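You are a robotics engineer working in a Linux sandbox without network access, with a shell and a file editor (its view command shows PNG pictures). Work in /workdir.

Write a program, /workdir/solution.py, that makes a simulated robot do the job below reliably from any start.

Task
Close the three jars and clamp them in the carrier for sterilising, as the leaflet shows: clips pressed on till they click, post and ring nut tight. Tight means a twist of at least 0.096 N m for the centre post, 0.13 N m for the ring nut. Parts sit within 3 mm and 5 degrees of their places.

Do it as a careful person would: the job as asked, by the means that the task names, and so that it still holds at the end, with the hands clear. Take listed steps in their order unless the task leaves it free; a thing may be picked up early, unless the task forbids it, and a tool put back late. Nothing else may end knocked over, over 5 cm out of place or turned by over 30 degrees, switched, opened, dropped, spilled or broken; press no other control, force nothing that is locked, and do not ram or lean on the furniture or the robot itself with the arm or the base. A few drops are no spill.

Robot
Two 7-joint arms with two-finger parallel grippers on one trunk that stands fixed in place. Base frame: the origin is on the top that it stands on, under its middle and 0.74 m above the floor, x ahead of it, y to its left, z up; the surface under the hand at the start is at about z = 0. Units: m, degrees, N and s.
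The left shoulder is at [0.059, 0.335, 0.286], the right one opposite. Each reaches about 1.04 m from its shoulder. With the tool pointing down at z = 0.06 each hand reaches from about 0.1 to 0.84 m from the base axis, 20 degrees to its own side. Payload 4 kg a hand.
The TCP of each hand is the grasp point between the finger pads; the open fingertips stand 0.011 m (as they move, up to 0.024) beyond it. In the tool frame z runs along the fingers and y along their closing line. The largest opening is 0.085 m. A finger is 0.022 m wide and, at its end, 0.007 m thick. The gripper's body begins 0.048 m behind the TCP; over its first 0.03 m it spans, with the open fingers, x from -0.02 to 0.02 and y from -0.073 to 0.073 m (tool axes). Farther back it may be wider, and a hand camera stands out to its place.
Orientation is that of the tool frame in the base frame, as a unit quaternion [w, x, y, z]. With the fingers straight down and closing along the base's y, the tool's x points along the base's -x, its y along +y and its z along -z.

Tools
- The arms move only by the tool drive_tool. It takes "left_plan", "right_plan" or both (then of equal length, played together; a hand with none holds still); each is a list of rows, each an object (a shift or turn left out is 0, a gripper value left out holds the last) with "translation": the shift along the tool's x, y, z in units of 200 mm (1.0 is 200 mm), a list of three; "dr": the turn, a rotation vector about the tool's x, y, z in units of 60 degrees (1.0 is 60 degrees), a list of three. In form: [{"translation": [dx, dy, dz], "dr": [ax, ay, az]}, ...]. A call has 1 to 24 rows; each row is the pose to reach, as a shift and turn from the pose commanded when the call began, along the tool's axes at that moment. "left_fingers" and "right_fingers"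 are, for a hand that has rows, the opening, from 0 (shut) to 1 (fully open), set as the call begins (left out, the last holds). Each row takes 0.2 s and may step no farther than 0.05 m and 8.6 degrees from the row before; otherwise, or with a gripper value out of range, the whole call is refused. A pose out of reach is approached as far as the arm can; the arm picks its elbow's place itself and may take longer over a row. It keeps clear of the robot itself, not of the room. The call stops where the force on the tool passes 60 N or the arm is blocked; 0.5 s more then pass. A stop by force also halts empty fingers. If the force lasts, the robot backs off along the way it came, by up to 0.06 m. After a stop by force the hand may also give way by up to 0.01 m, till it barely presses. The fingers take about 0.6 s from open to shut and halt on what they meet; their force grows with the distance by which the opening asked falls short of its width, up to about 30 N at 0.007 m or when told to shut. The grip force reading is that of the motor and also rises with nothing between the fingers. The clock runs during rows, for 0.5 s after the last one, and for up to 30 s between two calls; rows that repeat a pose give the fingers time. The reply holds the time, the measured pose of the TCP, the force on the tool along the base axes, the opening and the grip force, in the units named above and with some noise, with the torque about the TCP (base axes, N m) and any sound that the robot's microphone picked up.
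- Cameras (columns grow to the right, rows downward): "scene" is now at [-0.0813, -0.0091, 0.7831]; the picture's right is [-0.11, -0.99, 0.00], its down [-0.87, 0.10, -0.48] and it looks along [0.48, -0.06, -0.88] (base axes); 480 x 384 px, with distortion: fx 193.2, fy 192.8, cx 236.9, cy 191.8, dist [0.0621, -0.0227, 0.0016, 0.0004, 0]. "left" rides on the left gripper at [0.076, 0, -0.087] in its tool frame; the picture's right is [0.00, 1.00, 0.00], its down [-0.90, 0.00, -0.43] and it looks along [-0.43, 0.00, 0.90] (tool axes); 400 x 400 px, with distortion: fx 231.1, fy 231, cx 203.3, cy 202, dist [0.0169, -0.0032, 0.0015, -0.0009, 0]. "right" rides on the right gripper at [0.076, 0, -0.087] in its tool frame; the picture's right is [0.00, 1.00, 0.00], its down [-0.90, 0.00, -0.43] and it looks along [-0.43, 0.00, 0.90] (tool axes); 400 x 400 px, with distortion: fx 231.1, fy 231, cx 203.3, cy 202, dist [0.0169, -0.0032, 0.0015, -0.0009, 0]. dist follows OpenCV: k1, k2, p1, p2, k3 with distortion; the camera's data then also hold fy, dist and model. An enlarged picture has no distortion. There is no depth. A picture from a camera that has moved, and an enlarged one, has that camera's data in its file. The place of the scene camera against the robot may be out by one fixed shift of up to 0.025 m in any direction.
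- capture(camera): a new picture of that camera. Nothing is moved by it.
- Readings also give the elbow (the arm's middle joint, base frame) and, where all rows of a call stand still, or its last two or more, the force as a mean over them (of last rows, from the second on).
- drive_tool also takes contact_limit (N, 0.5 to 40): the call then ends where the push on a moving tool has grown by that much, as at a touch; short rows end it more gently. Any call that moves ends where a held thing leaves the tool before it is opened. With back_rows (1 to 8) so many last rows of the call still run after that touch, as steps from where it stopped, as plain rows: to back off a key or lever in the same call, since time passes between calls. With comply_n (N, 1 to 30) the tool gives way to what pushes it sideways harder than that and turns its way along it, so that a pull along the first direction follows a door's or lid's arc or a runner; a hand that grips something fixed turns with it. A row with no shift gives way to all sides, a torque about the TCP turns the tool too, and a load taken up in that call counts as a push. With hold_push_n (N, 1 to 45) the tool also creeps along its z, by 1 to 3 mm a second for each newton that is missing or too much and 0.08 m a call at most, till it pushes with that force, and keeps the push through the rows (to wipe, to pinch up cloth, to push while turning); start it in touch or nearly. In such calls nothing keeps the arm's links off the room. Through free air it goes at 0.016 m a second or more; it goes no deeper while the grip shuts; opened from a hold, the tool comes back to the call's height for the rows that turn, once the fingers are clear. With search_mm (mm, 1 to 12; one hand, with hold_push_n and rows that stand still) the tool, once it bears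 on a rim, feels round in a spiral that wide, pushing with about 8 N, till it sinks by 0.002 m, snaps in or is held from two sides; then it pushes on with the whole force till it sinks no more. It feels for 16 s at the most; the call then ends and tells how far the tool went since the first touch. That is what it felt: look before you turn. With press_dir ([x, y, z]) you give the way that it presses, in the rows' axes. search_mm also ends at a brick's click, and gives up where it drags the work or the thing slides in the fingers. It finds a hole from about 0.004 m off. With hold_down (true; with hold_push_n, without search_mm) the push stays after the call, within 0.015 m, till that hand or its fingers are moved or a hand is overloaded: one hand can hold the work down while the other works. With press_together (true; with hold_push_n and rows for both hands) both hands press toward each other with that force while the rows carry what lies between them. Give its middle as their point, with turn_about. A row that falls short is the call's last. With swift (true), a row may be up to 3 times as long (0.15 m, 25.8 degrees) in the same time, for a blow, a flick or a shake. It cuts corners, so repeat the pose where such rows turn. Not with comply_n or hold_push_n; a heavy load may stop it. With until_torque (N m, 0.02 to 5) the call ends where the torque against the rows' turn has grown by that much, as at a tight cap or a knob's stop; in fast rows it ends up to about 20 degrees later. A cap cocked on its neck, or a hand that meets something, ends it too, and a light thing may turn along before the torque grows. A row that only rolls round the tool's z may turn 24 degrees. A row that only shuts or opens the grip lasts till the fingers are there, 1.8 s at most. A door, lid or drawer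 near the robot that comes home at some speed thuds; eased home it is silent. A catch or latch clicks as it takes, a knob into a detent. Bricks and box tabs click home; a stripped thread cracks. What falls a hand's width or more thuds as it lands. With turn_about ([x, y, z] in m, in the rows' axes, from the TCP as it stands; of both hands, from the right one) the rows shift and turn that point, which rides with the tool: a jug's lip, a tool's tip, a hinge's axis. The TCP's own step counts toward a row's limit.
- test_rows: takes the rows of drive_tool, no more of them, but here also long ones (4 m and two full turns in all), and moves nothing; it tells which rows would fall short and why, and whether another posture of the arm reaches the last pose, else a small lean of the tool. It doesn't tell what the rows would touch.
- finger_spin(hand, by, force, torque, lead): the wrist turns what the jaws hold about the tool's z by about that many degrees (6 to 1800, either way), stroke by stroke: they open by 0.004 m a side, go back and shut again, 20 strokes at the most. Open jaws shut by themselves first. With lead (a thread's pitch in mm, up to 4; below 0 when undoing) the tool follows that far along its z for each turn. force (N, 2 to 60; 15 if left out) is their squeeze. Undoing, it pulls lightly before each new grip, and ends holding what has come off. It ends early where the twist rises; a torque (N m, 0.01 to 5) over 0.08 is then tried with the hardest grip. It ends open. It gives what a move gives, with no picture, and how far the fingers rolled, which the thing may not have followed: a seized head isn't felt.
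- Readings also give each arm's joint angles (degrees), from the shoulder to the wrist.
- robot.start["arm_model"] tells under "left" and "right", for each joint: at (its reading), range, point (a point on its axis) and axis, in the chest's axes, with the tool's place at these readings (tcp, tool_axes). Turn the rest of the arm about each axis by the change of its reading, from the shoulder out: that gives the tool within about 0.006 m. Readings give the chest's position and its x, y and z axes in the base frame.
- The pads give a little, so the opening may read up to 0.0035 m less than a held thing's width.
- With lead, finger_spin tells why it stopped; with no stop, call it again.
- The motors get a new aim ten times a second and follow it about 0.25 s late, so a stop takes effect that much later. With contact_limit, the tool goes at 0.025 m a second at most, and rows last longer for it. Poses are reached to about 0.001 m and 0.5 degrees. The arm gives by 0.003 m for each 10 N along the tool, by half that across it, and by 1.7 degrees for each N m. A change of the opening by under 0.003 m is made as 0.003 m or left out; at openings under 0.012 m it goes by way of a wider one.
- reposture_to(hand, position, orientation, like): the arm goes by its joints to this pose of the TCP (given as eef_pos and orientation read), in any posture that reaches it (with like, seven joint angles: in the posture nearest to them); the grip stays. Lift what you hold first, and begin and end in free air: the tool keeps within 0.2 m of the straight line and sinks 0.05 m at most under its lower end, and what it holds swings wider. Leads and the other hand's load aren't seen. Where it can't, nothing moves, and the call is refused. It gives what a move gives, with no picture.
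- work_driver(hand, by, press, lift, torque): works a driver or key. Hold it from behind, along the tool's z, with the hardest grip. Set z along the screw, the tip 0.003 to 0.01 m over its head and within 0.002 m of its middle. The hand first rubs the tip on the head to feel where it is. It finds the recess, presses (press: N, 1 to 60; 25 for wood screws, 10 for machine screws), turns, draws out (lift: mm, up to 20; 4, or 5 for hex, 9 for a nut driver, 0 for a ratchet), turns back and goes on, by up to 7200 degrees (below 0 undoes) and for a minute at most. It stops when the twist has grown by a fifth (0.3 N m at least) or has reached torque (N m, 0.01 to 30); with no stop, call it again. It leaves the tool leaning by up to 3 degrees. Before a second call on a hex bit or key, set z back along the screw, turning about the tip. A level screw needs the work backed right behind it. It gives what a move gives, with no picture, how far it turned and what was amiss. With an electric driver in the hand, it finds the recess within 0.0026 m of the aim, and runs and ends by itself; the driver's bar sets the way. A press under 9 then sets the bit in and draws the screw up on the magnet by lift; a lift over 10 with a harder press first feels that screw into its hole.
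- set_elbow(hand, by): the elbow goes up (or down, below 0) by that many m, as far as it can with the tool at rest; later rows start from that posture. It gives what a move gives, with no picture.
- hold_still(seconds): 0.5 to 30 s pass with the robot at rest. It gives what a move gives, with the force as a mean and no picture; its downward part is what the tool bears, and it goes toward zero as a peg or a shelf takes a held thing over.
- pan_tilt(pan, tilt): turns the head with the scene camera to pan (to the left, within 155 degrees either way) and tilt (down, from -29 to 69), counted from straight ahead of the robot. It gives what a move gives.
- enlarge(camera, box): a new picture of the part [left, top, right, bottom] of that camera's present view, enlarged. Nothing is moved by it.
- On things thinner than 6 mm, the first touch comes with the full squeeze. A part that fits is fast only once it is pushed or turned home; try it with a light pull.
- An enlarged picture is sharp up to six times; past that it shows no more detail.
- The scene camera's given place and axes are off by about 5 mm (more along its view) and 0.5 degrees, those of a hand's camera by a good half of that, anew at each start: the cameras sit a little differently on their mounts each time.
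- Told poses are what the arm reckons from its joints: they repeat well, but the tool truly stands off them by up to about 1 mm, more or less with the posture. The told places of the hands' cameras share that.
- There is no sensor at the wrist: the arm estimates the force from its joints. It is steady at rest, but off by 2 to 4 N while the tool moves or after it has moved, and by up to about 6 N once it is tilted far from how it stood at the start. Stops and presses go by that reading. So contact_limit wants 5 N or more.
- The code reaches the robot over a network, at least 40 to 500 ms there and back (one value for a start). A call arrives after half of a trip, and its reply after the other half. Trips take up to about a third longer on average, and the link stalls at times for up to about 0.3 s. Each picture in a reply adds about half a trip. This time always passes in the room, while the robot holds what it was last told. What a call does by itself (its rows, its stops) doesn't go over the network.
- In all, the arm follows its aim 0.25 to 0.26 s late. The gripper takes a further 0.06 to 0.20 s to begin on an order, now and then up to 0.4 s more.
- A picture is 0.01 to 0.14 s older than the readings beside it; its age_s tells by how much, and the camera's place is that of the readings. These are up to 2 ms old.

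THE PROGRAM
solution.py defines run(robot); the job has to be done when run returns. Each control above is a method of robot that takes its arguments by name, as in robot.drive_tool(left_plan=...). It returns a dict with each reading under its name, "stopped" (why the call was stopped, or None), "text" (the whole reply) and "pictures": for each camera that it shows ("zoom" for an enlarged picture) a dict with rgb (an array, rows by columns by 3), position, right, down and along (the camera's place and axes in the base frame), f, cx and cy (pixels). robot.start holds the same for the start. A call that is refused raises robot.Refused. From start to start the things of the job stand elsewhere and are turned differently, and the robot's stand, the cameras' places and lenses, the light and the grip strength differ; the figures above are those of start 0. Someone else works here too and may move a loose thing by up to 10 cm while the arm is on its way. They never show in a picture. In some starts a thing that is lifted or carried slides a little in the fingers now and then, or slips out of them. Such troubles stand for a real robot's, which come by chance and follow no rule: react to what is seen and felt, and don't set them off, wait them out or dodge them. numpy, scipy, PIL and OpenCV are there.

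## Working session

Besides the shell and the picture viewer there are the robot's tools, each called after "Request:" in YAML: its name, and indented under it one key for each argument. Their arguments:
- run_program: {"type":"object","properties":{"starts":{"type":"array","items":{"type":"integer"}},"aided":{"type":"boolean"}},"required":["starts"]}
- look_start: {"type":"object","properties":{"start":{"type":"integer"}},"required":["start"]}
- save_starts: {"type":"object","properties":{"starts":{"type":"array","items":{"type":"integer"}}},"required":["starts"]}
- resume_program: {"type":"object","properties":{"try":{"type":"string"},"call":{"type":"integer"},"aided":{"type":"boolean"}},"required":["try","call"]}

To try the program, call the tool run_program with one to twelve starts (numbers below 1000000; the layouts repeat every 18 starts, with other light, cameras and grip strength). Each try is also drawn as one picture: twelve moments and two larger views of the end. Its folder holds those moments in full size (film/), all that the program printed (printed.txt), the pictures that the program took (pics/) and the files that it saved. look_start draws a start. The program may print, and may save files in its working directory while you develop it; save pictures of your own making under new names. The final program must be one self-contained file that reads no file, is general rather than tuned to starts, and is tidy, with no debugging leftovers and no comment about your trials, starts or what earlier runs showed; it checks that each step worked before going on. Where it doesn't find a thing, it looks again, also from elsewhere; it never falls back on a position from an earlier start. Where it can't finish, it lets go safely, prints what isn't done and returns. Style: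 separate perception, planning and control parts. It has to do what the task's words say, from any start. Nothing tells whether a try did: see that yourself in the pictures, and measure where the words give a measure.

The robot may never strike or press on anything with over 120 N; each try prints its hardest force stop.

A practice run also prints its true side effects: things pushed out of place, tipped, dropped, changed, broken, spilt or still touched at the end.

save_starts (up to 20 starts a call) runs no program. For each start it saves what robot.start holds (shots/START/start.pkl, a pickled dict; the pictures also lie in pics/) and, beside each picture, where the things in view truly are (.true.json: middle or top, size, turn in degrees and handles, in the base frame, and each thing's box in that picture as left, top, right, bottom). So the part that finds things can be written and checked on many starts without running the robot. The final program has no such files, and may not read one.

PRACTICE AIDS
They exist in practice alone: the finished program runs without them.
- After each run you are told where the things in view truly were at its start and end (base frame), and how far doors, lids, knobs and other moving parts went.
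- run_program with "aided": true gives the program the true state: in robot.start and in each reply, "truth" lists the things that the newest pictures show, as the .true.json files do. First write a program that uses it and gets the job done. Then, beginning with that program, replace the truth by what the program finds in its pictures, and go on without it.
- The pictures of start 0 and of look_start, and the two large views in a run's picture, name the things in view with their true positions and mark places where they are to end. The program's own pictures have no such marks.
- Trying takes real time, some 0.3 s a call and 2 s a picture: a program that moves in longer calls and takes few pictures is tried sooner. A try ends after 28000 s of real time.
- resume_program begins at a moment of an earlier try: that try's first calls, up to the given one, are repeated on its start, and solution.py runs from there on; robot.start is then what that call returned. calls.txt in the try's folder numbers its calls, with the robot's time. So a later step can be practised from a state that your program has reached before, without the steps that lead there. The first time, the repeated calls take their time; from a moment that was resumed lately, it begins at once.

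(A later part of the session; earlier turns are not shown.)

```bash
cd /workdir; cat src/30_pic* src/32_fit* src/34_search*
```

```text
# ======================================================================================
# Perception: pictures
# ======================================================================================

CLEAR_EDGE = 5.0
EDGE_DIRECTIONS = 12


def told_pose(data):
    """The camera's frame (right, down, along) as a picture's data give it."""
    return frame(data["position"], data["down"], data["along"])


class Camera:
    """A camera; error is the move from where it is told to be to where it truly is, cast the colour it gives to grey."""

    def __init__(self, name, data, tool=None):
        self.name, self.error, self.cast = name, np.eye(4), np.ones(3, np.float32)
        self.f, self.centre = data["f"], np.array([data["cx"], data["cy"]])
        self.size = np.array(data["rgb"].shape[1::-1])
        self.mount = told_pose(data) if tool is None else inverse(tool) @ told_pose(data)

    def window(self, tool, target, radius):
        """The box to enlarge so that it shows a ball, as nearly as the field of view allows."""
        seen = carry(inverse(tool @ self.mount @ self.error), target)
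        depth = max(seen[2], radius)
        share = np.clip(2 * self.f * radius * max(norm(seen), depth) / depth ** 2 / self.size.min(), 1 / 6, 1)
        size = np.ceil(share * self.size)
        corner = np.clip(np.round(self.centre + self.f * seen[:2] / depth - size / 2), 0, self.size - size)
        return [int(v) for v in (*corner, *(corner + size))]


class Picture:
    """An enlarged, and so undistorted, picture. hand holds the solids of the gripper that it shows."""

    def __init__(self, data, camera, hand=()):
        self.camera, self.hand = camera, hand
        self.rgb = np.asarray(data["rgb"], np.float32)
        self.told = told_pose(data)
        self.f, self.centre = data["f"], np.array([data["cx"], data["cy"]])
        self.size = np.array(self.rgb.shape[1::-1])

    @property
    def pose(self):
        return self.told @ self.camera.error

    @property
    def tool(self):
        return self.told @ inverse(self.camera.mount)

    def tones(self):
        """Brightness, red over green and yellow over blue, all as logarithms."""
        return np.log(self.rgb + 12) @ np.float32([[1 / 3, 1, 0.5], [1 / 3, -1, 0.5], [1 / 3, 0, -1]])

    def slopes(self):
        """The structure tensor (xx, xy, yy) of the tones, in units of the picture's grain."""
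        smooth = cv2.GaussianBlur(self.tones, (0, 0), 0.9)
        across, down = (cv2.Sobel(smooth, -1, *order, scale=1 / 8) for order in ((1, 0), (0, 1)))
        grain = np.maximum(np.percentile(np.hypot(across, down), 35, axis=(0, 1)), 0.002).astype(np.float32)
        across, down = across / grain, down / grain
        return np.dstack([(a * b).sum(-1) for a, b in ((across, across), (across, down), (down, down))])

    def contrast(self, pixels, normals):
        """The strength of edges at pixels (n, m, 2) that run square to normals (n, 2)."""
        xx, xy, yy = np.moveaxis(cv2.remap(self.slopes, pixels.astype(np.float32), None, cv2.INTER_CUBIC), -1, 0)
        nx, ny = normals.T[..., None]
        across = nx * nx * xx + 2 * nx * ny * xy + ny * ny * yy
        return np.sqrt(np.maximum(across - 1.5 * (xx + yy - across), 0))

    def edge_maps(self, reach):
        """For each of some directions, how clearly an edge with that normal stands out within reach pixels."""
        xx, xy, yy = np.moveaxis(self.slopes, -1, 0)
        total, maps = xx + yy + 1e-6, []
        disc = cv2.getStructuringElement(cv2.MORPH_ELLIPSE, (2 * reach + 1,) * 2)
        for nx, ny in np.float32([heading(180 * k / EDGE_DIRECTIONS)[:2] for k in range(EDGE_DIRECTIONS)]):
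            aligned = (nx * nx * xx + 2 * nx * ny * xy + ny * ny * yy) / total
            near = cv2.dilate(aligned ** 6 * total / (total + CLEAR_EDGE ** 2), disc)
            maps.append(cv2.GaussianBlur(near, (0, 0), reach / 2) - cv2.blur(near, (10 * reach + 21,) * 2))
        return np.stack(maps)

    def colour_map(self, hue, spread, least):
        balanced = cv2.GaussianBlur(self.rgb, (0, 0), 1) / self.camera.cast
        hues, saturations, _ = np.moveaxis(cv2.cvtColor(balanced, cv2.COLOR_RGB2HSV), -1, 0)
        return np.exp(-0.5 * (wrap(hues - hue) / spread) ** 2) * np.clip(4 * saturations / least - 3, 0, 1)

    def colours_at(self, points):
        pixels = self.project(points)
        columns, rows = pixels[self.inside(pixels)].astype(int).T
        return self.rgb[rows, columns]

    def project(self, points, pose=None):
        pose = self.pose if pose is None else pose
        seen = (points - pose[:3, 3]) @ pose[:3, :3]
        return self.centre + self.f * seen[..., :2] / np.maximum(seen[..., 2:], 1e-3)

    def inside(self, pixels, border=2):
        return ((pixels > border) & (pixels < self.size - 1 - border)).all(-1)

    def on_level(self, pixels, height):
        """Where the rays through pixels meet a level plane."""
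        rays = np.c_[(np.reshape(pixels, (-1, 2)) - self.centre) / self.f, np.ones(np.size(pixels) // 2)] @ self.pose[:3, :3].T
        return self.pose[:3, 3] + rays * ((height - self.pose[2, 3]) / np.minimum(rays[:, 2:], -1e-3))


def colour_cast(pictures, board):
    """The colour in which some pictures of one camera show the grey board."""
    points = carry(board, grid(*(ticks(low, high, 0.01) for low, high in BOARD.extents[:2]), (BOARD_TOP,)))
    colours = np.concatenate([picture.colours_at(points) for picture in pictures]) + 1
    return np.median(colours / colours.mean(1, keepdims=True), axis=0)


def hidden(points, eye, solids, reach=0.12):
    """Whether any of the solids lies on the first stretch of the way from each point to the eye."""
    if not len(solids):
        return np.zeros(len(points), bool)
    way, gone = unit(eye - points), np.full(len(points), 0.6 * MM)
    length, blocked = np.minimum(norm(eye - points) - 0.03, reach), np.zeros(len(points), bool)
    for _ in range(40):
        live = np.flatnonzero(~blocked & (gone < length))
        if not len(live):
            break
        free = nearest(solids, points[live] + gone[live, None] * way[live])
        blocked[live] = free < -0.1 * MM
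        gone[live] += np.maximum(free, 0) + 0.7 * MM
    return blocked


# ======================================================================================
# Perception: fitting a part's edges to pictures
# ======================================================================================

ARM_ERROR = 0.6 * MM


def outline(edges, pose, eye):
    """The points and tangents of a part's edges as an eye sees them."""
    points, tangents = carry(pose, edges[..., :3]), edges[..., 3:6] @ np.swapaxes(pose[..., :3, :3], -1, -2)
    bulge, aside = edges[..., 6:], np.cross(tangents, points - eye)
    sine = np.clip(bulge / np.maximum(norm(aside), MM)[..., None], -0.5, 0.5)
    return points + bulge * (np.sqrt(1 - sine ** 2) * unit(aside) + sine * np.cross(tangents, unit(aside))), tangents


def visible_edges(kind, pose, picture, blockers=()):
    eye = picture.pose[:3, 3]
    points, tangents = outline(kind.edges, pose, eye)
    keep = picture.inside(picture.project(points)) & (norm(np.cross(tangents, unit(points - eye))) > 0.25)
    for solids, place, reach in ((kind.opaque, pose, 2 * kind.radius), (picture.hand, picture.tool, 0.25),
                                 (blockers, np.eye(4), 0.2)):
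        local = inverse(place)
        keep[keep] = ~hidden(carry(local, points[keep]), carry(local, eye), solids, reach)
    return kind.edges[keep]


class Trace:
    """A part's visible edges in one picture, matched to the edges that the picture shows.

    offset is how far the camera seems to have stood from its place; axes has its z along the line of sight.
    """

    def __init__(self, kind, pose, picture, blockers=()):
        self.picture, self.edges = picture, visible_edges(kind, pose, picture, blockers)
        self.offset = np.zeros(3)
        self.sight = carry(inverse(picture.pose), carry(pose, kind.middle))
        self.axes = frame(self.sight, Y, self.sight)[:3, :3]

    def project(self, pose):
        """Sets the edges' places and normals in the picture, and its pixels per metre there."""
        self.camera = self.picture.pose @ shift(self.offset)
        self.points, tangents = outline(self.edges, pose, self.camera[:3, 3])
        self.pixels = self.picture.project(self.points, self.camera)
        along = unit(self.picture.project(self.points + MM * tangents, self.camera) - self.pixels)
        self.normals = np.c_[-along[:, 1], along[:, 0]]
        self.seen = (self.points - self.camera[:3, 3]) @ self.camera[:3, :3]
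        self.scale = self.picture.f / np.maximum(self.seen[:, 2], 0.02)

    def match(self, pose, reach):
        """For each edge point the distance to the likeliest edge in the picture, and its weight."""
        self.project(pose)
        spread = max(reach * np.median(self.scale), 0.9)
        steps = np.arange(-int(2 * spread) - 2, int(2 * spread) + 3)
        strength = self.picture.contrast(self.pixels[:, None] + steps[:, None] * self.normals[:, None], self.normals)
        before, here, after = strength[:, :-2], strength[:, 1:-1], strength[:, 2:]
        places = steps[1:-1] + np.clip((after - before) / np.maximum(4 * here - 2 * before - 2 * after, 1e-6), -0.5, 0.5)
        weights = ((here > before) & (here >= after)) * here ** 2 / (here ** 2 + CLEAR_EDGE ** 2)
        weights = weights * np.exp(-0.5 * (places / spread) ** 2)
        best = np.arange(len(weights)), (weights * here ** 0.25).argmax(1)
        return places[best] / self.scale, weights[best]

    def levers(self, centre):
        """How the edges move along their normals as the part moves, and as the camera does."""
        ray = self.seen[:, :2] / self.seen[:, 2:]
        push = np.c_[self.normals, -(self.normals * ray).sum(1)]
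        world = push @ self.camera[:3, :3].T
        return np.c_[world, np.cross(self.points - centre, world)], -np.c_[push, np.cross(self.seen, push)]


def leeway(shifts, turns, axes=np.eye(4)):
    """The weights that tie a fit to its first guess, from the expected errors (mm, degrees) along some axes."""
    spread = np.r_[np.broadcast_to(shifts, 3) * MM, np.radians(np.broadcast_to(turns, 3))]
    return np.kron(np.eye(2), axes[:3, :3].T) / spread[:, None]


FREE = leeway(10, 15)
STANDING = leeway((10, 10, 0.01), (0.01, 0.01, 15))
NUDGED = leeway((2, 2, 0.8), (0.01, 0.01, 2))


class Fit:
    """The pose of a part that agrees best with some pictures. score is the share of its edges that show."""

    REACHES = (3 * MM, 1.5 * MM, 0.8 * MM, 0.4 * MM)

    def __init__(self, kind, guess, pictures, ties=FREE, reaches=REACHES, blockers=(), calibrate=False):
        self.kind, self.guess, self.pose, self.ties = kind, guess, guess, ties
        self.calibrate, self.traces = calibrate, []
        offsets = {}
        for reach in reaches:
            self.traces = [Trace(kind, self.pose, picture, blockers) for picture in pictures]
            self.traces = [trace for trace in self.traces if len(trace.edges) > 5]
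            for trace in self.traces:
                trace.offset = offsets.setdefault(trace.picture, trace.offset)
            for _ in range(3):
                self.improve(reach)
        weights = np.concatenate([trace.match(self.pose, 0.4 * MM)[1] for trace in self.traces] + [np.zeros(1)])
        self.score, self.support = weights.mean(), len(weights)

    def improve(self, reach):
        """One least-squares step for the pose, a small offset of each picture and perhaps the camera's error."""
        centre, count = carry(self.pose, self.kind.middle), 12 + 3 * len(self.traces)
        gone = np.r_[centre - carry(self.guess, self.kind.middle),
                     Rotation.from_matrix(self.pose[:3, :3] @ self.guess[:3, :3].T).as_rotvec()]
        rows, wanted = [np.c_[self.ties, np.zeros((6, count - 6))]], [-self.ties @ gone]
        mounting = leeway((2, 2, 3), 0.3) if self.calibrate else leeway(1e-4, 1e-4)
        error = self.traces[0].picture.camera.error if self.calibrate and self.traces else np.eye(4)
        rows.append(np.c_[np.zeros((6, 6)), mounting, np.zeros((6, count - 12))])
        wanted.append(-mounting @ np.r_[error[:3, 3], np.radians(turn_vector(np.eye(4), error))])
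        for index, trace in enumerate(self.traces):
            misses, weights = trace.match(self.pose, reach)
            weights = np.sqrt(weights * min(1, 30 / len(weights))) / (0.8 * reach)
            part, camera = trace.levers(centre)
            own = np.eye(count)[12 + 3 * index:15 + 3 * index]
            spread = np.hypot(ARM_ERROR if len(self.traces) > 1 else 1e-5, self.kind.doubt * norm(trace.sight) * Z)
            stay = trace.axes.T / spread[:, None]
            rows += [(np.c_[part, camera, np.zeros((len(part), count - 12))] + camera[:, :3] @ own) * weights[:, None],
                     stay @ own]
            wanted += [misses * weights, -stay @ trace.offset]
        rows, wanted = np.concatenate(rows), np.concatenate(wanted)
        step = np.linalg.solve(rows.T @ rows, rows.T @ wanted)
        self.pose = shift(centre) @ twist(step[:6]) @ shift(-centre) @ self.pose
        for trace, change in zip(self.traces, step[12:].reshape(-1, 3)):
            trace.offset += change
        if self.calibrate and self.traces:
            self.traces[0].picture.camera.error = error @ twist(step[6:12])


# ======================================================================================
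# Perception: searching pictures for a part
# ======================================================================================

PATCH = 0.08


def ball_directions(count):
    height = ticks(-1, 1, 2 / count)
    angle = np.pi * (3 - np.sqrt(5)) * np.arange(count)
    return np.c_[np.sqrt(1 - height ** 2)[:, None] * np.c_[np.cos(angle), np.sin(angle)], height]


def thinned(items, count):
    return items[np.linspace(0, len(items) - 1, count).astype(int)]


def stretches(features, count):
    """Weights (count, n) that average over groups of like rows, the groups being grown from far-apart seeds."""
    seeds = [features[norm(features - features.mean(0)).argmax()]]
    while len(seeds) < count:
        seeds.append(features[norm(features[:, None] - np.array(seeds)).min(1).argmax()])
    for _ in range(4):
        weights = np.exp(-(norm(features - np.array(seeds)[:, None]) / 0.3) ** 2) + 1e-12
        weights /= weights.sum(0)
        weights /= weights.sum(1, keepdims=True)
        seeds = weights @ features
    return weights


class Template:
    """For each side from which a kind may be seen, a sample of the edges that show, sorted into stretches."""

    SIDES = ball_directions(150)
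    STRETCHES = 7

    def __init__(self, kind):
        eyes = kind.middle + 0.3 * self.SIDES[:, None]
        points, tangents = outline(kind.edges, np.eye(4), eyes)
        shows = norm(np.cross(tangents, unit(points - eyes))) > 0.6
        shows[shows] = ~hidden(points[shows], np.broadcast_to(eyes, points.shape)[shows], kind.opaque)
        self.kind, self.weights = kind, []
        self.samples = np.array([thinned(np.flatnonzero(row), 64) for row in shows])
        for side, seen, sample in zip(self.SIDES, points, self.samples):
            flat = frame(kind.middle, Z, side)[:3, :2]
            doubled = 2 * np.arctan2(*(tangents[sample] @ flat).T)
            features = np.c_[seen[sample] @ flat / kind.radius, 0.4 * np.cos(doubled), 0.4 * np.sin(doubled)]
            self.weights.append(stretches(features, self.STRETCHES))
        self.weights = np.array(self.weights)
        inner = grid(*(ticks(low, high, 2.5 * MM) for low, high in kind.extents))
        self.core = thinned(inner[nearest(kind.opaque or kind.solids, inner) < -0.7 * MM], 23) if kind.colour else None

    def project(self, poses, picture):
        """For each pose the edge points that show, the directions of their normals, and the stretches' weights."""
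        eye = picture.pose[:3, 3]
        sides = (np.einsum("nji,nj->ni", poses[:, :3, :3], eye - carry(poses, self.kind.middle)) @ self.SIDES.T).argmax(1)
        points, tangents = outline(self.kind.edges[self.samples[sides]], poses, eye)
        along = picture.project(points + MM * tangents) - picture.project(points)
        normals = np.round(np.arctan2(along[..., 0], -along[..., 1]) / np.pi * EDGE_DIRECTIONS)
        return points, normals.astype(np.int32) % EDGE_DIRECTIONS, self.weights[sides]


@functools.cache
def template(kind):
    return Template(kind)


def weighted_samples(picture, maps, points, layers, weights, shifts):
    """Sums (poses, sums, shifts) over what some layers of maps hold where shifted points show in a picture."""
    maps[:, [0, -1]] = maps[:, :, [0, -1]] = 0
    points, moves = np.float32(carry(inverse(picture.pose), points))[..., None], np.float32(shifts @ picture.pose[:3, :3]).T
    sums, (_, height, width) = [], maps.shape
    for batch in np.array_split(np.arange(len(points)), len(points) * len(shifts) // 2000 + 1):
        scale = np.float32(picture.f) / np.maximum(points[batch, :, 2] + moves[2], 0.01)
        column, row = (np.clip((points[batch, :, k] + moves[k]) * scale + np.float32(picture.centre[k] + 0.5),
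                               0, size - 1).astype(np.int32) for k, size in enumerate((width, height)))
        sums.append(np.float32(weights[batch]) @ maps.take((layers[batch, :, None] * height + row) * width + column))
    return np.concatenate(sums)


class Scan:
    """Rates many poses of a part at once, by its colour and by the edges within a tolerance of its outline."""

    def __init__(self, pictures, tolerance):
        self.edges, self.colours = {}, {}
        for picture in pictures:
            distance = (picture.pose[2, 3] - 0.02) / max(-picture.pose[2, 2], 0.5)
            self.edges[picture] = picture.edge_maps(max(1, round(tolerance * picture.f / distance)))

    def blank(self, points):
        """Disregards what the pictures show within the outline of some points."""
        for picture, maps in self.edges.items():
            if (carry(inverse(picture.pose), points)[:, 2] > 0.02).all():
                covered = np.zeros(maps.shape[1:], np.uint8)
                cv2.fillConvexPoly(covered, cv2.convexHull(picture.project(points).astype(np.int32)), 1)
                maps[:, cv2.dilate(covered, np.ones((7, 7))) > 0] = 0

    def edge_share(self, kind, poses, shifts, picture):
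        """How much of the outline shows; a stretch that is missing altogether counts heavily."""
        shares = weighted_samples(picture, self.edges[picture], *template(kind).project(poses, picture), shifts)
        return np.exp(np.log(np.maximum(shares, 0) + 0.03).mean(1)) - 0.03

    def colour_share(self, kind, poses, shifts, picture):
        if (picture, kind.colour) not in self.colours:
            self.colours[picture, kind.colour] = picture.colour_map(*kind.colour)[None]
        points = carry(poses, template(kind).core)
        layers = np.zeros(points.shape[:2], np.int32)
        return weighted_samples(picture, self.colours[picture, kind.colour], points, layers,
                                layers[:, None] + 1 / layers.shape[1], shifts)[:, 0]

    def rate(self, kind, poses, shifts):
        """The rating of each pose, moved by each shift."""
        total, views = np.zeros((len(poses), len(shifts))), np.zeros(len(shifts))
        middles = carry(poses, kind.middle).mean(0) + shifts
        around = middles + 0.8 * kind.radius * np.array([X, Y, -X, -Y])[:, None]
        for picture in self.edges:
            weight = picture.inside(picture.project(around)).mean(0) ** 3
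            in_view = weight > 0.1
            if in_view.any():
                rating = self.edge_share(kind, poses, shifts[in_view], picture)
                if kind.colour:
                    rating += 0.3 * self.colour_share(kind, poses, shifts[in_view], picture)
                total[:, in_view] += weight[in_view] * rating
                views += weight * in_view
        return total / np.maximum(views, 0.4)


@functools.cache
def attitudes(kind, leans=(0,)):
    """Poses of a kind in all its rests and turns, with its middle above the origin and its foot at z = 0."""
    poses = []
    for rest in kind.rests:
        level = inverse(frame(np.zeros(3), np.cross(rest, X + 0.1 * Y), rest)) @ shift(-kind.middle)
        span = norm(np.cross(kind.hull - kind.middle, rest)).max()
        for yaw in ticks(0, kind.period if abs(rest[2]) == 1 else 360, np.degrees(7 * MM / span)):
            poses += [turn(heading(yaw + way), lean) @ turn(Z, yaw) @ level
                      for lean in leans for way in range(0, 360, 45 if lean else 360)]
    poses = np.array(poses)
    poses[:, 2, 3] -= carry(poses, kind.hull)[..., 2].min(1)
    return poses


def difference(kind, a, b):
    """How far two poses of a kind differ, as far as its shape lets one tell."""
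    return nearest(kind.solids, carry(inverse(a) @ b, kind.outline)).max()


def peaks(kind, scan, poses, shifts, count, apart):
    """The best rated of some poses and shifts, none of them like a better one."""
    ratings = scan.rate(kind, poses, shifts)
    found = []
    for index in np.argsort(-ratings.max(1))[:30 * count]:
        pose = shift(shifts[ratings[index].argmax()]) @ poses[index]
        if len(found) < count and all(difference(kind, pose, other) > apart for other in found):
            found.append(pose)
    return found


def polished(kind, scan, pose):
    """Climbs from a pose to a better rated one nearby; gives the rating and that pose."""
    for step in (2.5 * MM, 1.5 * MM, 1.0 * MM):
        middle, moves = carry(pose, kind.middle), grid(*[(-1, 0, 1)] * 3)
        poses = np.tile(np.eye(4), (len(moves), 1, 1))
        poses[:, :3, :3] = Rotation.from_rotvec(1.5 * step / kind.radius * moves).as_matrix()
        poses = shift(middle) @ poses @ shift(-middle) @ pose
        ratings = scan.rate(kind, poses, step * moves)
        best = np.unravel_index(ratings.argmax(), ratings.shape)
        pose = shift(step * moves[best[1]]) @ poses[best[0]]
    return ratings.max(), pose


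def guesses(kind, point, pictures, spread=0.014):
    """Likely poses of a kind that rests in any attitude near a point: (rating, pose), the best first."""
    across = ticks(-spread, spread, 3.5 * MM)
    rough = peaks(kind, Scan(pictures, 2.2 * MM), shift(point) @ attitudes(kind, (0, 13, 26)),
                  grid(across, across, (-5 * MM, 0, 5 * MM)), 12, 3 * MM)
    scan = Scan(pictures, 1.0 * MM)
    return sorted((polished(kind, scan, pose) for pose in rough), key=lambda guess: -guess[0])


def clarity(fit):
    """How well a fit shows the part itself, and not just edges of other things: about 1 where it is there."""
    scan, here = Scan([trace.picture for trace in fit.traces], 0.6 * MM), (fit.kind, fit.pose[None], np.zeros((1, 3)))
    if not scan.edges:
        return 0.0
    share = np.mean([scan.edge_share(*here, picture) for picture in scan.edges])
    colour = np.mean([scan.colour_share(*here, picture) for picture in scan.edges]) if fit.kind.colour else 1
    return np.sqrt(fit.score * max(share, 0)) * min(1, colour / 0.3) / {JAR: 0.27, LID: 0.4}.get(fit.kind, 0.5)


def identify(kind, point, pictures, blockers=()):
    """The best fit of a kind that rests in any attitude near a point."""
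    return max((Fit(kind, pose, pictures, reaches=Fit.REACHES[1:], blockers=blockers)
                for _, pose in guesses(kind, point, pictures)[:3]), key=lambda fit: fit.score)


def sightings(kind, scan, places, leans=(0,)):
    """Where in the square patches round some places a kind may lie: (rating, pose), the best first."""
    across = ticks(-PATCH / 2, PATCH / 2, 3.4 * MM)
    shifts, poses, found = grid(across, across, (0,)), attitudes(kind, leans), []
    for place in places:
        ratings = scan.rate(kind, shift(place) @ poses, shifts)
        best = ratings.max(0).reshape(len(across), -1)
        for index in np.flatnonzero((best == ndimage.maximum_filter(best, 7)) & (best > 0.1)):
            found.append((best.flat[index], shift(place + shifts[index]) @ poses[ratings[:, index].argmax()]))
    return sorted(found, key=lambda sighting: -sighting[0])
```

```bash
cd /workdir; cat src/40_kin* src/42_space* src/44_views*
```

```text
# ======================================================================================
# Planning: the arm
# ======================================================================================

def skew(v):
    return np.cross(np.eye(3), v)


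def about(axis, angles):
    """Rotation matrices about one axis, for an array of angles in radians."""
    k = skew(axis)
    return np.eye(3) + np.sin(angles)[..., None, None] * k + (1 - np.cos(angles))[..., None, None] * (k @ k)


class Kinematics:
    """One seven-joint arm. Postures are arrays (n, 7) of joint angles."""

    def __init__(self, model, chest):
        self.rest = np.array(model["at"])
        self.low, self.high = np.array(model["range"]).T
        self.points = carry(chest, model["point"])
        self.axes = unit(np.array(model["axis"]) @ chest[:3, :3].T)
        self.tool = chest @ frame(model["tcp"], *model["tool_axes"][1:])
        upright, points, axes = (part[0] for part in self.forward(np.zeros((1, 7))))
        self.upright = upright[:3, :3]
        self.signs = np.sign(axes.sum(1))
        self.shoulder = points[1]
        self.lengths = norm(np.diff([points[1], points[3], points[5], upright[:3, 3]], axis=0))

    def forward(self, postures):
        """The tool's poses, and a point on each joint's axis with that axis."""
        angles = np.radians(postures - self.rest)
        rot, origin = np.tile(np.eye(3), (len(angles), 1, 1)), np.zeros((len(angles), 3))
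        points, axes = [], []
        for joint, (point, axis) in enumerate(zip(self.points, self.axes)):
            points.append(rot @ point + origin)
            axes.append(rot @ axis)
            rot = rot @ about(axis, angles[:, joint])
            origin = points[-1] - rot @ point
        poses = np.tile(np.eye(4), (len(angles), 1, 1))
        poses[:, :3, :3], poses[:, :3, 3] = rot, origin
        return poses @ self.tool, np.stack(points, 1), np.stack(axes, 1)

    def nudge(self, postures, target):
        """The least joint motion towards a pose, and how far off the tool was before it."""
        tool, points, axes = self.forward(postures)
        spin = np.cross(tool[:, :3, :3], target[..., :3, :3], axis=-2).sum(-1) / 2
        error = np.c_[target[..., :3, 3] - tool[:, :3, 3], spin]
        levers = np.concatenate([np.cross(axes, tool[:, None, :3, 3] - points), axes], -1)
        weights = np.linalg.solve(np.swapaxes(levers, 1, 2) @ levers + 2e-5 * np.eye(6), error[..., None])
        return postures + np.degrees(levers @ weights)[..., 0], norm(error)

    def follow(self, postures, path):
        """How the arm, from each posture, takes a path of poses: (n, rows, 7), and whether it can."""
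        trace, able = [], np.ones(len(postures), bool)
        for target in path:
            before = postures
            for _ in range(3):
                postures, error = self.nudge(postures, target)
            able &= (error < 0.003) & (np.abs(postures - before).max(1) < 35)
            trace.append(postures)
        return np.stack(trace, 1), able

    def slack(self, postures):
        """The distance to the nearest joint stop."""
        return np.minimum(postures - self.low, self.high - postures).min(-1)

    def roll_room(self, posture):
        """How far the last joint can still turn the tool about its z."""
        return self.high[6] - posture[6] if self.axes[6] @ self.tool[:3, 2] > 0 else posture[6] - self.low[6]

    def within_reach(self, poses):
        """Whether the elbow can bend and stretch far enough for each of a stack of poses."""
        upper, fore, hand = self.lengths
        span = norm(poses[:, :3, 3] - hand * poses[:, :3, 2] - self.shoulder)
        bend = np.degrees(np.arccos(np.clip((span ** 2 - upper ** 2 - fore ** 2) / (2 * upper * fore), -1, 1)))
        return (bend > self.low[3] + 15) & (bend < self.high[3] - 7)

    def postures(self, target, swivel_step=12):
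        """A spread of postures that reach a pose."""
        upper, fore, hand = self.lengths
        reach = target[:3, 3] - hand * target[:3, 2] - self.shoulder
        span = norm(reach)
        if not abs(upper - fore) < span < upper + fore:
            return np.zeros((0, 7))
        along = (span ** 2 + upper ** 2 - fore ** 2) / (2 * span)
        across = frame(self.shoulder, Z, reach)[:3, :2]
        swivel = np.radians(np.arange(-90, 91, swivel_step))
        elbow = along * unit(reach) + np.sqrt(upper ** 2 - along ** 2) * np.c_[np.sin(swivel), np.cos(swivel)] @ across.T
        found = []
        for shoulder_side, wrist_side in itertools.product((1, -1), repeat=2):
            rot, angles = np.tile(np.eye(3), (len(elbow), 1, 1)), []
            for link, side in ((elbow, shoulder_side), (reach - elbow, 1), (target[:3, 2], wrist_side)):
                x, y, z = np.einsum("nji,nj->in", rot, np.broadcast_to(unit(link), elbow.shape))
                angles += [np.arctan2(side * y, side * x), side * np.arccos(np.clip(z, -1, 1))]
                rot = rot @ about(Z, angles[-2]) @ about(Y, angles[-1])
            rest = np.swapaxes(rot, 1, 2) @ target[:3, :3] @ self.upright.T
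            angles.append(np.arctan2(rest[:, 1, 0], rest[:, 0, 0]))
            found.append(np.degrees(angles).T * self.signs)
        found = np.concatenate(found)
        found = found[self.slack(found) > -3]
        for _ in range(4):
            found, error = self.nudge(found, target)
        return found[(error < 0.001) & (self.slack(found) > 0)]



# ======================================================================================
# Planning: free space and routes
# ======================================================================================

FULL_OPENING = 0.085


def fingertip(opening):
    """How far the fingertips stand beyond the TCP; they swing forward as they close."""
    link = 57.15 * MM
    sine = opening / (2 * link) - 0.094
    return 11 * MM + link * (np.sqrt(1 - sine ** 2) - 0.759)


def hand_solids(opening):
    """The gripper with its camera and wrist, in the tool frame."""
    half, tip = opening / 2 / MM, fingertip(opening) / MM
    solids = [block(*extents) for extents in (
        ((-25, 25), (-40, 40), (-48, -75)), ((-39, 39), (-42, 42), (-72, -300)), ((-60, 0), (-20, 20), (-80, -140)),
        ((50, 102), (-26, 26), (-76, -135)), ((0, 88), (-47, 47), (-130, -200)))]
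    for side in (1, -1):
        solids += [block((-width, width), (side * inner, side * outer), zs) for width, inner, outer, zs in (
            (11, half, half + 7.5, (tip, tip - 38)), (8, half, half + 14, (tip - 4, tip - 34)),
            (15, half + 1, half + 34, (tip - 31, tip - 48)), (20, half + 2, max(half + 34, 60), (tip - 44, -60)),
            (20, 0, max(half + 34, 69), (-48, -105)))]
        knuckle, root = np.array([[0, side * (half + 7.5), tip - 44.5], [0, side * 13.2, -77.5]]) * MM
        solids.append(block((-19.5, 19.5), (-6, 6), (-5, 57), frame(knuckle, Y, root - knuckle)))
    return solids


def towel_solid(board):
    return Box((-0.305, 0), (-0.415, -0.45), (0.42, 0.75), board)


def booth_solids(board):
    """The furniture round the work board, whose frame lies on the table under the board's middle."""
    leaflet = board @ shift(0.155, 0, 0) @ turn(Y, 36)
    return [Box((-0.21, 0.45), (-0.388, -0.42), (0, 1.0), board),  # side wall
            Box((-0.21, -0.16), (-0.372, -0.425), (0, 1.0), board),  # its front post
            Box((-0.64, 0), (-0.405, -0.455), (0.705, 0.765), board),  # towel rail
            Box((-0.64, -0.58), (-0.41, -0.45), (0.71, 1.5), board),  # its stay
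            Box((0.365, 0.45), (-0.44, 0.65), (0, 1.0), board),  # back wall
            Box((-0.30, 0.45), (-0.46, 0.65), (0.96, 1.1), board),  # roof
            Box((0, 0.2), (-0.39, 0.075), (0, 0.34), leaflet),
            Box((0.01, 0.26), (0.37, 0.62), (0, 0.08), board)]  # cloth


MAST = [Box((-0.15, 0.07), (-0.055, 0.055), (0, 0.06)), Box((-0.2, 0.04), (-0.04, 0.04), (0, 0.9)),
        Box((-0.28, -0.02), (-0.12, 0.12), (0.72, 1.0))]


class Load:
    """What a hand is like as it moves: its opening, and the part in it with its pose in the tool frame.

    origin is where the part was taken from, and seen is the hold as the hand's camera makes it out.
    """

    def __init__(self, opening, part=None, hold=None, origin=None, seen=None):
        self.opening, self.part, self.hold, self.origin, self.seen = opening, part, hold, origin, seen
        self.solids = hand_solids(opening)
        self.corners = np.concatenate([solid.corners() for solid in self.solids])
        self.cargo = carry(hold, part.kind.outline) if part else np.zeros((0, 3))

    def lowest(self, tools):
        """The height of the lowest point of hand and cargo at each of a stack of tool poses."""
        return (tools[:, 2, :3] @ np.r_[self.corners, self.cargo].T).min(1) + tools[:, 2, 3]


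@functools.cache
def empty_hand(opening):
    return Load(opening)


class Workspace:
    """Everything that an arm has to keep clear of."""

    LINK_BALLS = [(1, 3, share, 0.058) for share in (0.25, 0.45, 0.65, 0.85)] + [(1, 3, 1.0, 0.072)] \
        + [(3, 5, share, 0.052) for share in (0.25, 0.5, 0.75)] + [(3, 5, 1.0, 0.06), (5, 6, 0.5, 0.047), (5, 6, 1.0, 0.044)]
    HAND_BALLS = [(0, 0, -0.1, 0.055), (0, 0, -0.02, 0.055), (0, 0.04, -0.06, 0.04), (0, -0.04, -0.06, 0.04),
                  (0.08, 0, -0.11, 0.055)]

    def __init__(self, arms, board):
        self.arms, self.parts = arms, []
        self.columns = [Box((x - 0.06, x + 0.06), (y - 0.07, y + 0.07), (0, z + 0.06))
                        for x, y, z in (arm.kinematics.shoulder for arm in arms)]
        self.furnish(board)

    def furnish(self, board):
        self.board, self.towel = board, towel_solid(board)
        self.furniture = MAST + booth_solids(board)
        self.ground = [Box((-1.2, 1.2), (-1.4, 1.4), (-1, 0)), Box(*BOARD.extents, board)]

    def settled(self, kind, pose):
        """A measured pose, made level and set on the ground where it is nearly so."""
        middle, axis = carry(pose, kind.middle), max(pose[:3, :3].T, key=lambda axis: abs(axis[2]))
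        axis = axis * np.sign(axis[2])
        if 0.01 < angle_between(axis, Z) < 2 and (kind.period or abs(pose[2, 2]) > 0.9):
            pose = turned_about(pose, middle, np.cross(axis, Z), angle_between(axis, Z))
        height = nearest(self.ground, carry(pose, kind.surface)).min()
        if kind is SEAL and height > STICK_HEIGHT / 2:
            height -= STICK_HEIGHT
        return shift(0, 0, -height) @ pose if abs(height) < 3 * MM else pose

    def furniture_room(self, points, radii=0.0):
        """The clearance from the furniture. The towel yields, so brushing it counts as tight but not as blocked."""
        towel = self.towel.distance(points) - radii
        towel = np.where(towel < 0.01, 0.005 + 0.005 * np.exp(np.minimum(towel - 0.01, 0) / 0.02), towel)
        return np.minimum(nearest(self.furniture, points) - radii, towel)

    def balls(self, arm, postures):
        """The tool's poses, and spheres that cover the arm's links and then its hand."""
        tool, points, _ = arm.kinematics.forward(postures)
        links = [points[:, a] + share * (points[:, b] - points[:, a]) for a, b, share, _ in self.LINK_BALLS]
        hand = np.array(self.HAND_BALLS)
        centres = np.concatenate([np.stack(links, 1), carry(tool, hand[:, :3])], 1)
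        return tool, centres, np.r_[[ball[3] for ball in self.LINK_BALLS], hand[:, 3]]

    def arm_room(self, arm, postures):
        """The clearance of the arm's links from the furniture and the parts, and of all of it from the robot.

        A resting arm sets out only after the other has gone to rest, so that is where it has to expect it.
        """
        _, centres, radii = self.balls(arm, postures)
        count = len(self.LINK_BALLS)
        solids = self.ground + [part.bounds() for part in self.standing()]
        room = np.min([(nearest(solids, centres[:, :count]) - radii[:count]).min(1),
                       self.furniture_room(centres[:, :count], radii[:count]).min(1),
                       (nearest(self.columns, centres[:, 7:]) - radii[7:]).min(1)], axis=0)
        for other in self.arms:
            if other is not arm:
                posture = other.rest_posture if arm.resting else other.posture
                spacing = norm(centres[:, :, None] - self.balls(other, posture[None])[1][0])
                room = np.minimum(room, (spacing - radii - radii[:, None]).min((1, 2)) - 0.02)
        own = norm(centres[:, count:, None] - centres[:, None, :4]) - radii[:4] - radii[count:, None]
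        return np.minimum(room, own.min((1, 2)))

    def clutter(self):
        """The height to which loose parts may reach. They can be anywhere, so the hands cross the table above it."""
        fitted = [part.kind for part in self.parts if part.fitted or part.held]
        return BOARD_TOP + max([kind.extents[2, 1] for kind in STOCK if fitted.count(kind) < STOCK[kind]], default=0)

    def standing(self, without=()):
        return [part for part in self.parts if not (part.held or part.lost or part in without)]

    def hand_room(self, tools, load, without=()):
        """The clearance of the hand alone at each of a stack of tool poses; the level ground needs least margin."""
        corners = carry(tools, load.corners)
        room = np.minimum(self.furniture_room(corners) - 2 * MM, nearest(self.ground, corners) + 2 * MM).min(1)
        for part in self.standing(without):
            kind, local = part.kind, inverse(tools) @ part.pose
            near = np.flatnonzero(nearest(load.solids, carry(local, kind.middle)) < kind.radius + 0.03)
            for points in (kind.outline, kind.surface):
                if len(near):
                    distance = nearest(load.solids, carry(local[near], points)).min(1)
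                    room[near] = np.minimum(room[near], distance)
                    near = near[(distance > 0) & (distance < 0.01 + 0.12 * kind.radius)]
        return np.minimum(room, 0.03)

    def cargo_room(self, tools, load):
        if not load.part:
            return np.full(len(tools), np.inf)
        points = carry(tools, load.cargo)
        solids = self.ground + [solid for part in self.standing() for solid in part.placed(part.kind.solids)]
        return np.minimum(nearest(solids, points), self.furniture_room(points)).min(1)

    def room(self, arm, postures, load, floor=-1.0):
        tools = arm.kinematics.forward(postures)[0]
        return np.min([self.arm_room(arm, postures), self.hand_room(tools, load), self.cargo_room(tools, load),
                       load.lowest(tools) - floor], axis=0)


def keeps_clear(room, margin):
    """Whether a way keeps a margin. It may begin or end with less, if it gets no worse than there."""
    if room.min() >= margin:
        return True
    tight = np.flatnonzero(room < margin)
    lead = tight[tight == np.arange(len(tight))]
    tail = tight[tight == len(room) - len(tight) + np.arange(len(tight))]
    return (len(np.union1d(lead, tail)) == len(tight)
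            and all(room[run].min() > min(room[end], room[-1]) - 2 * MM for run, end in ((lead, 0), (tail, -1)) if len(run)))


class Router:
    """Finds ways for one arm. A route is a list of ("rows", poses) and ("joints", posture)."""

    MARGIN = 0.012
    SWING_MARGIN = 0.018
    WEIGHTS = np.array([1, 1, 0.8, 0.8, 0.4, 0.4, 0.1])
    SLACK = 7
    LIFTS = np.array([0, 0.03, 0.06, 0.1, 0.14, 0.2])

    def __init__(self, arm, space):
        self.arm, self.space, self.kinematics = arm, space, arm.kinematics
        self.random = np.random.default_rng(0)

    def able_for(self, postures, legs):
        """The cost of starting the short straight legs of a job from each posture; infinite if it fails."""
        if not len(postures):
            return np.zeros(0)
        trace, able = self.kinematics.follow(postures, polyline([legs[0], *legs], step=0.03))
        room = self.space.arm_room(self.arm, trace.reshape(-1, 7)).reshape(trace.shape[:2]).min(1)
        slack = self.kinematics.slack(trace).min(1)
        cost = 3 * np.maximum(0, 25 - slack) + 3000 * np.maximum(0, 0.035 - room) + 100 * (postures[:, 5] < -10)
        return np.where(able & (slack > self.SLACK) & (room > 0.005), cost, np.inf)

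    def effort(self, pose, start):
        """A quick guess at the cost of reaching a pose from a posture, and the posture that would be taken."""
        postures = self.kinematics.postures(pose, swivel_step=18)
        if not len(postures):
            return np.inf, None
        slack, room = self.kinematics.slack(postures), self.space.arm_room(self.arm, postures)
        cost = (np.abs(postures - start).max(1) + 3 * np.maximum(0, 25 - slack) + 3000 * np.maximum(0, 0.035 - room)
                + 100 * (postures[:, 5] < -10))
        cost[(slack < self.SLACK + 1) | (room < 0.006)] = np.inf
        return cost.min(), postures[cost.argmin()]

    @staticmethod
    def raised(pose, height):
        return shift(0, 0, max(0, height - pose[2, 3])) @ pose

    def straight(self, start, path, load):
        """The posture in which a path of poses ends, or None if it is not free."""
        trace, able = self.kinematics.follow(start[None], path)
        trace = np.r_[start[None], trace[0]]
        slack = self.kinematics.slack(trace)
        if not able[0] or slack.min() < min(self.SLACK, slack[0] - 0.5):
            return None
        share = np.array([0, 1 / 3, 2 / 3])[:, None]
        fine = np.r_[(trace[:-1, None] + share * np.diff(trace, axis=0)[:, None]).reshape(-1, 7), trace[-1:]]
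        return trace[-1] if keeps_clear(self.space.room(self.arm, fine, load), self.MARGIN) else None

    def by_rows(self, legs, load):
        here, goal = self.arm.aim, legs[0]
        lowest = min(here[2, 3], goal[2, 3])
        if norm(here[:2, 3] - goal[:2, 3]) > 0.05:
            across = line(here, goal)
            lowest = max(lowest, self.space.clutter() + self.MARGIN + (across[:, 2, 3] - load.lowest(across)).max())
        options = []
        for extra, height in itertools.product((0, -1, 1), lowest + self.LIFTS):
            top, over = self.raised(here, height), self.raised(goal, height)
            rise = line(here, top) if height > here[2, 3] else []
            fall = line(over, goal) if height > goal[2, 3] else []
            options.append(np.array([*rise, *line(top, over, extra_turns=extra), *fall]))
        for path in sorted(options, key=lambda path: len(path) + 100 * path[:, 2, 3].max()):
            end = self.straight(self.arm.posture, path, load) if len(path) < 70 else None
            if end is not None and self.able_for(end[None], legs)[0] < 110:
                return [("rows", path)]
        return None

    def swing_room(self, a, b, load):
        """Postures on the way of a joint move, and the clearance in each."""
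        postures = np.linspace(a, b, int(np.abs(b - a).max() / 3) + 2)
        return postures, self.space.room(self.arm, postures, load, self.space.clutter())

    def swing_is_free(self, a, b, load):
        return keeps_clear(self.swing_room(a, b, load)[1], self.SWING_MARGIN)

    def swings(self, start, goal, load, patience):
        """Postures that lead from start to goal by free joint moves (two random trees that meet)."""
        if self.swing_is_free(start, goal, load):
            return [goal]
        trees = [[[start]], [[goal]]]
        for attempt in range(patience):
            aim = start + self.random.uniform() * (goal - start) + self.random.normal(0, min(30 + attempt, 80), 7)
            aim = np.clip(aim, self.kinematics.low + 10, self.kinematics.high - 10)
            ends = []
            for tree in trees[::1 if attempt % 2 else -1]:
                way = min(tree, key=lambda way: norm((way[-1] - aim) * self.WEIGHTS))
                reached = self.free_stretch(way[-1], aim, load)
                if reached is None:
                    break
                tree.append(way + [reached])
                ends.append(aim := reached)
            if len(ends) == 2 and np.allclose(*ends):
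                return self.shortened(trees[0][-1] + trees[1][-1][-2::-1], load)
        return None

    def free_stretch(self, a, b, load):
        """The farthest posture on the way from a to b that a free joint move reaches, if it is worth the move."""
        postures, room = self.swing_room(a, b, load)
        tight = np.flatnonzero(room < min(room[0] - 0.5 * MM, self.SWING_MARGIN))
        good = np.flatnonzero(room[:tight[0] if len(tight) else None] > self.SWING_MARGIN + 2 * MM)
        return postures[good[-1]] if len(good) and good[-1] > 2 else None

    def shortened(self, postures, load):
        for _ in range(8 * len(postures)):
            first, last = np.sort(self.random.uniform(0, len(postures) - 1, 2))
            i, j = int(first), int(last)
            a = postures[i] + (first - i) * (postures[i + 1] - postures[i])
            b = postures[j] + (last - j) * (postures[j + 1] - postures[j])
            if j - i > 1 and self.swing_room(a, b, load)[1].min() > self.SWING_MARGIN:
                postures = postures[:i + 1] + [a, b] + postures[j + 1:]
        kept = [0]
        while kept[-1] < len(postures) - 1:
            kept.append(next((j for j in range(len(postures) - 1, kept[-1] + 1, -1)
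                              if self.swing_is_free(postures[kept[-1]], postures[j], load)), kept[-1] + 1))
        return [postures[index] for index in kept[1:]]

    def by_joints(self, legs, load, patience=40):
        start, route = self.arm.posture, []
        if self.arm.aim[2, 3] < 0.23:
            path = line(self.arm.aim, self.raised(self.arm.aim, 0.25))
            end = self.straight(start, path, load)
            if end is not None:
                start, route = end, [("rows", path)]
        for lift in (0.25, 0.0):
            above = self.raised(legs[0], lift)
            descent = line(above, legs[0])
            postures = self.kinematics.postures(above)
            cost = self.able_for(postures, [above, *legs]) + np.abs(postures - start).max(1)
            for index in np.argsort(cost)[:4]:
                if np.isfinite(cost[index]) and self.straight(postures[index], descent, load) is not None:
                    swings = self.swings(start, postures[index], load, patience)
                    if swings:
                        return route + [("joints", posture) for posture in swings] + [("rows", descent)]
        return None

    def route(self, legs, load, patience=40):
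        """A way to the first of some poses, arriving in a posture that can go on through the others."""
        return self.by_rows(legs, load) or self.by_joints(legs, load, patience)


# ======================================================================================
# Planning: views
# ======================================================================================

def slanted(azimuth, tilt):
    """The direction that leans from the vertical by tilt, towards azimuth."""
    return np.cos(np.radians(tilt)) * Z + np.sin(np.radians(tilt)) * heading(azimuth)


DIRECTIONS = np.array([Z] + [slanted(azimuth, tilt) for tilt, step in ((14, 45), (28, 30), (42, 30))
                             for azimuth in range(0, 360, step)])


def from_above(directions):
    return 5 * angle_between(directions, Z)


def apart_from(used):
    """A cost of viewing directions that prefers those far from the ones already used."""
    def cost(directions):
        return 7 * np.maximum(0, 48 - angle_between(directions[:, None], np.array(used)).min(1))
    return cost if len(used) else from_above


def view_poses(arm, target, radius, height, direction_cost=from_above, yaws=range(0, 360, 30)):
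    """Tool poses from which the camera, a height above a ball, sees it clear of the fingers, the best first."""
    half = np.degrees(np.arctan(radius / height))
    aims = [turn(X, -up) @ turn(Y, -aside) @ inverse(arm.camera.mount)
            for up in {min(25, 39 - half), max(half - 5, 0)} for aside in ((0, 17, -17) if half < 20 else (0,))]
    space = arm.router.space
    others = [solid for part in space.standing() if norm(part.middle() - target) > 0.03
              for solid in part.placed(part.kind.solids)]
    rim = target + 0.5 * radius * np.array([X, Y, -X, -Y, 0 * Z])
    blocked = [hidden(rim, target + height / direction[2] * direction, others, 0.2).mean() for direction in DIRECTIONS]
    poses, costs = [], []
    for direction, cost in zip(DIRECTIONS, direction_cost(DIRECTIONS) + 200 * np.array(blocked)):
        for yaw in yaws:
            poses += [frame(target + height / direction[2] * direction, heading(yaw), -direction) @ aim for aim in aims]
            costs += [cost] * len(aims)
    poses = np.array(poses)
    costs = np.array(costs) + 1.5 * np.maximum(0, angle_between(poses[:, :3, 2], -Z) - 20)
    turns = np.degrees(Rotation.from_matrix(poses[:, :3, :3] @ arm.aim[:3, :3].T).magnitude())
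    order = np.argsort(costs + 0.7 * turns + 100 * norm(poses[:, :3, 3] - arm.aim[:3, 3]))
    order = order[arm.kinematics.within_reach(poses[order]) & (arm.load.lowest(poses[order]) > space.clutter() + 0.015)]
    for batch in np.array_split(order, len(order) // 30 + 1):
        batch = batch[space.hand_room(poses[batch], arm.load) > 0.02] if len(batch) else batch
        efforts = np.array([arm.router.effort(pose, arm.posture)[0] for pose in poses[batch]])
        ranked = np.argsort(0.7 * efforts + costs[batch])[:3]
        yield from (poses[batch[index]] for index in ranked if np.isfinite(efforts[index]))
```

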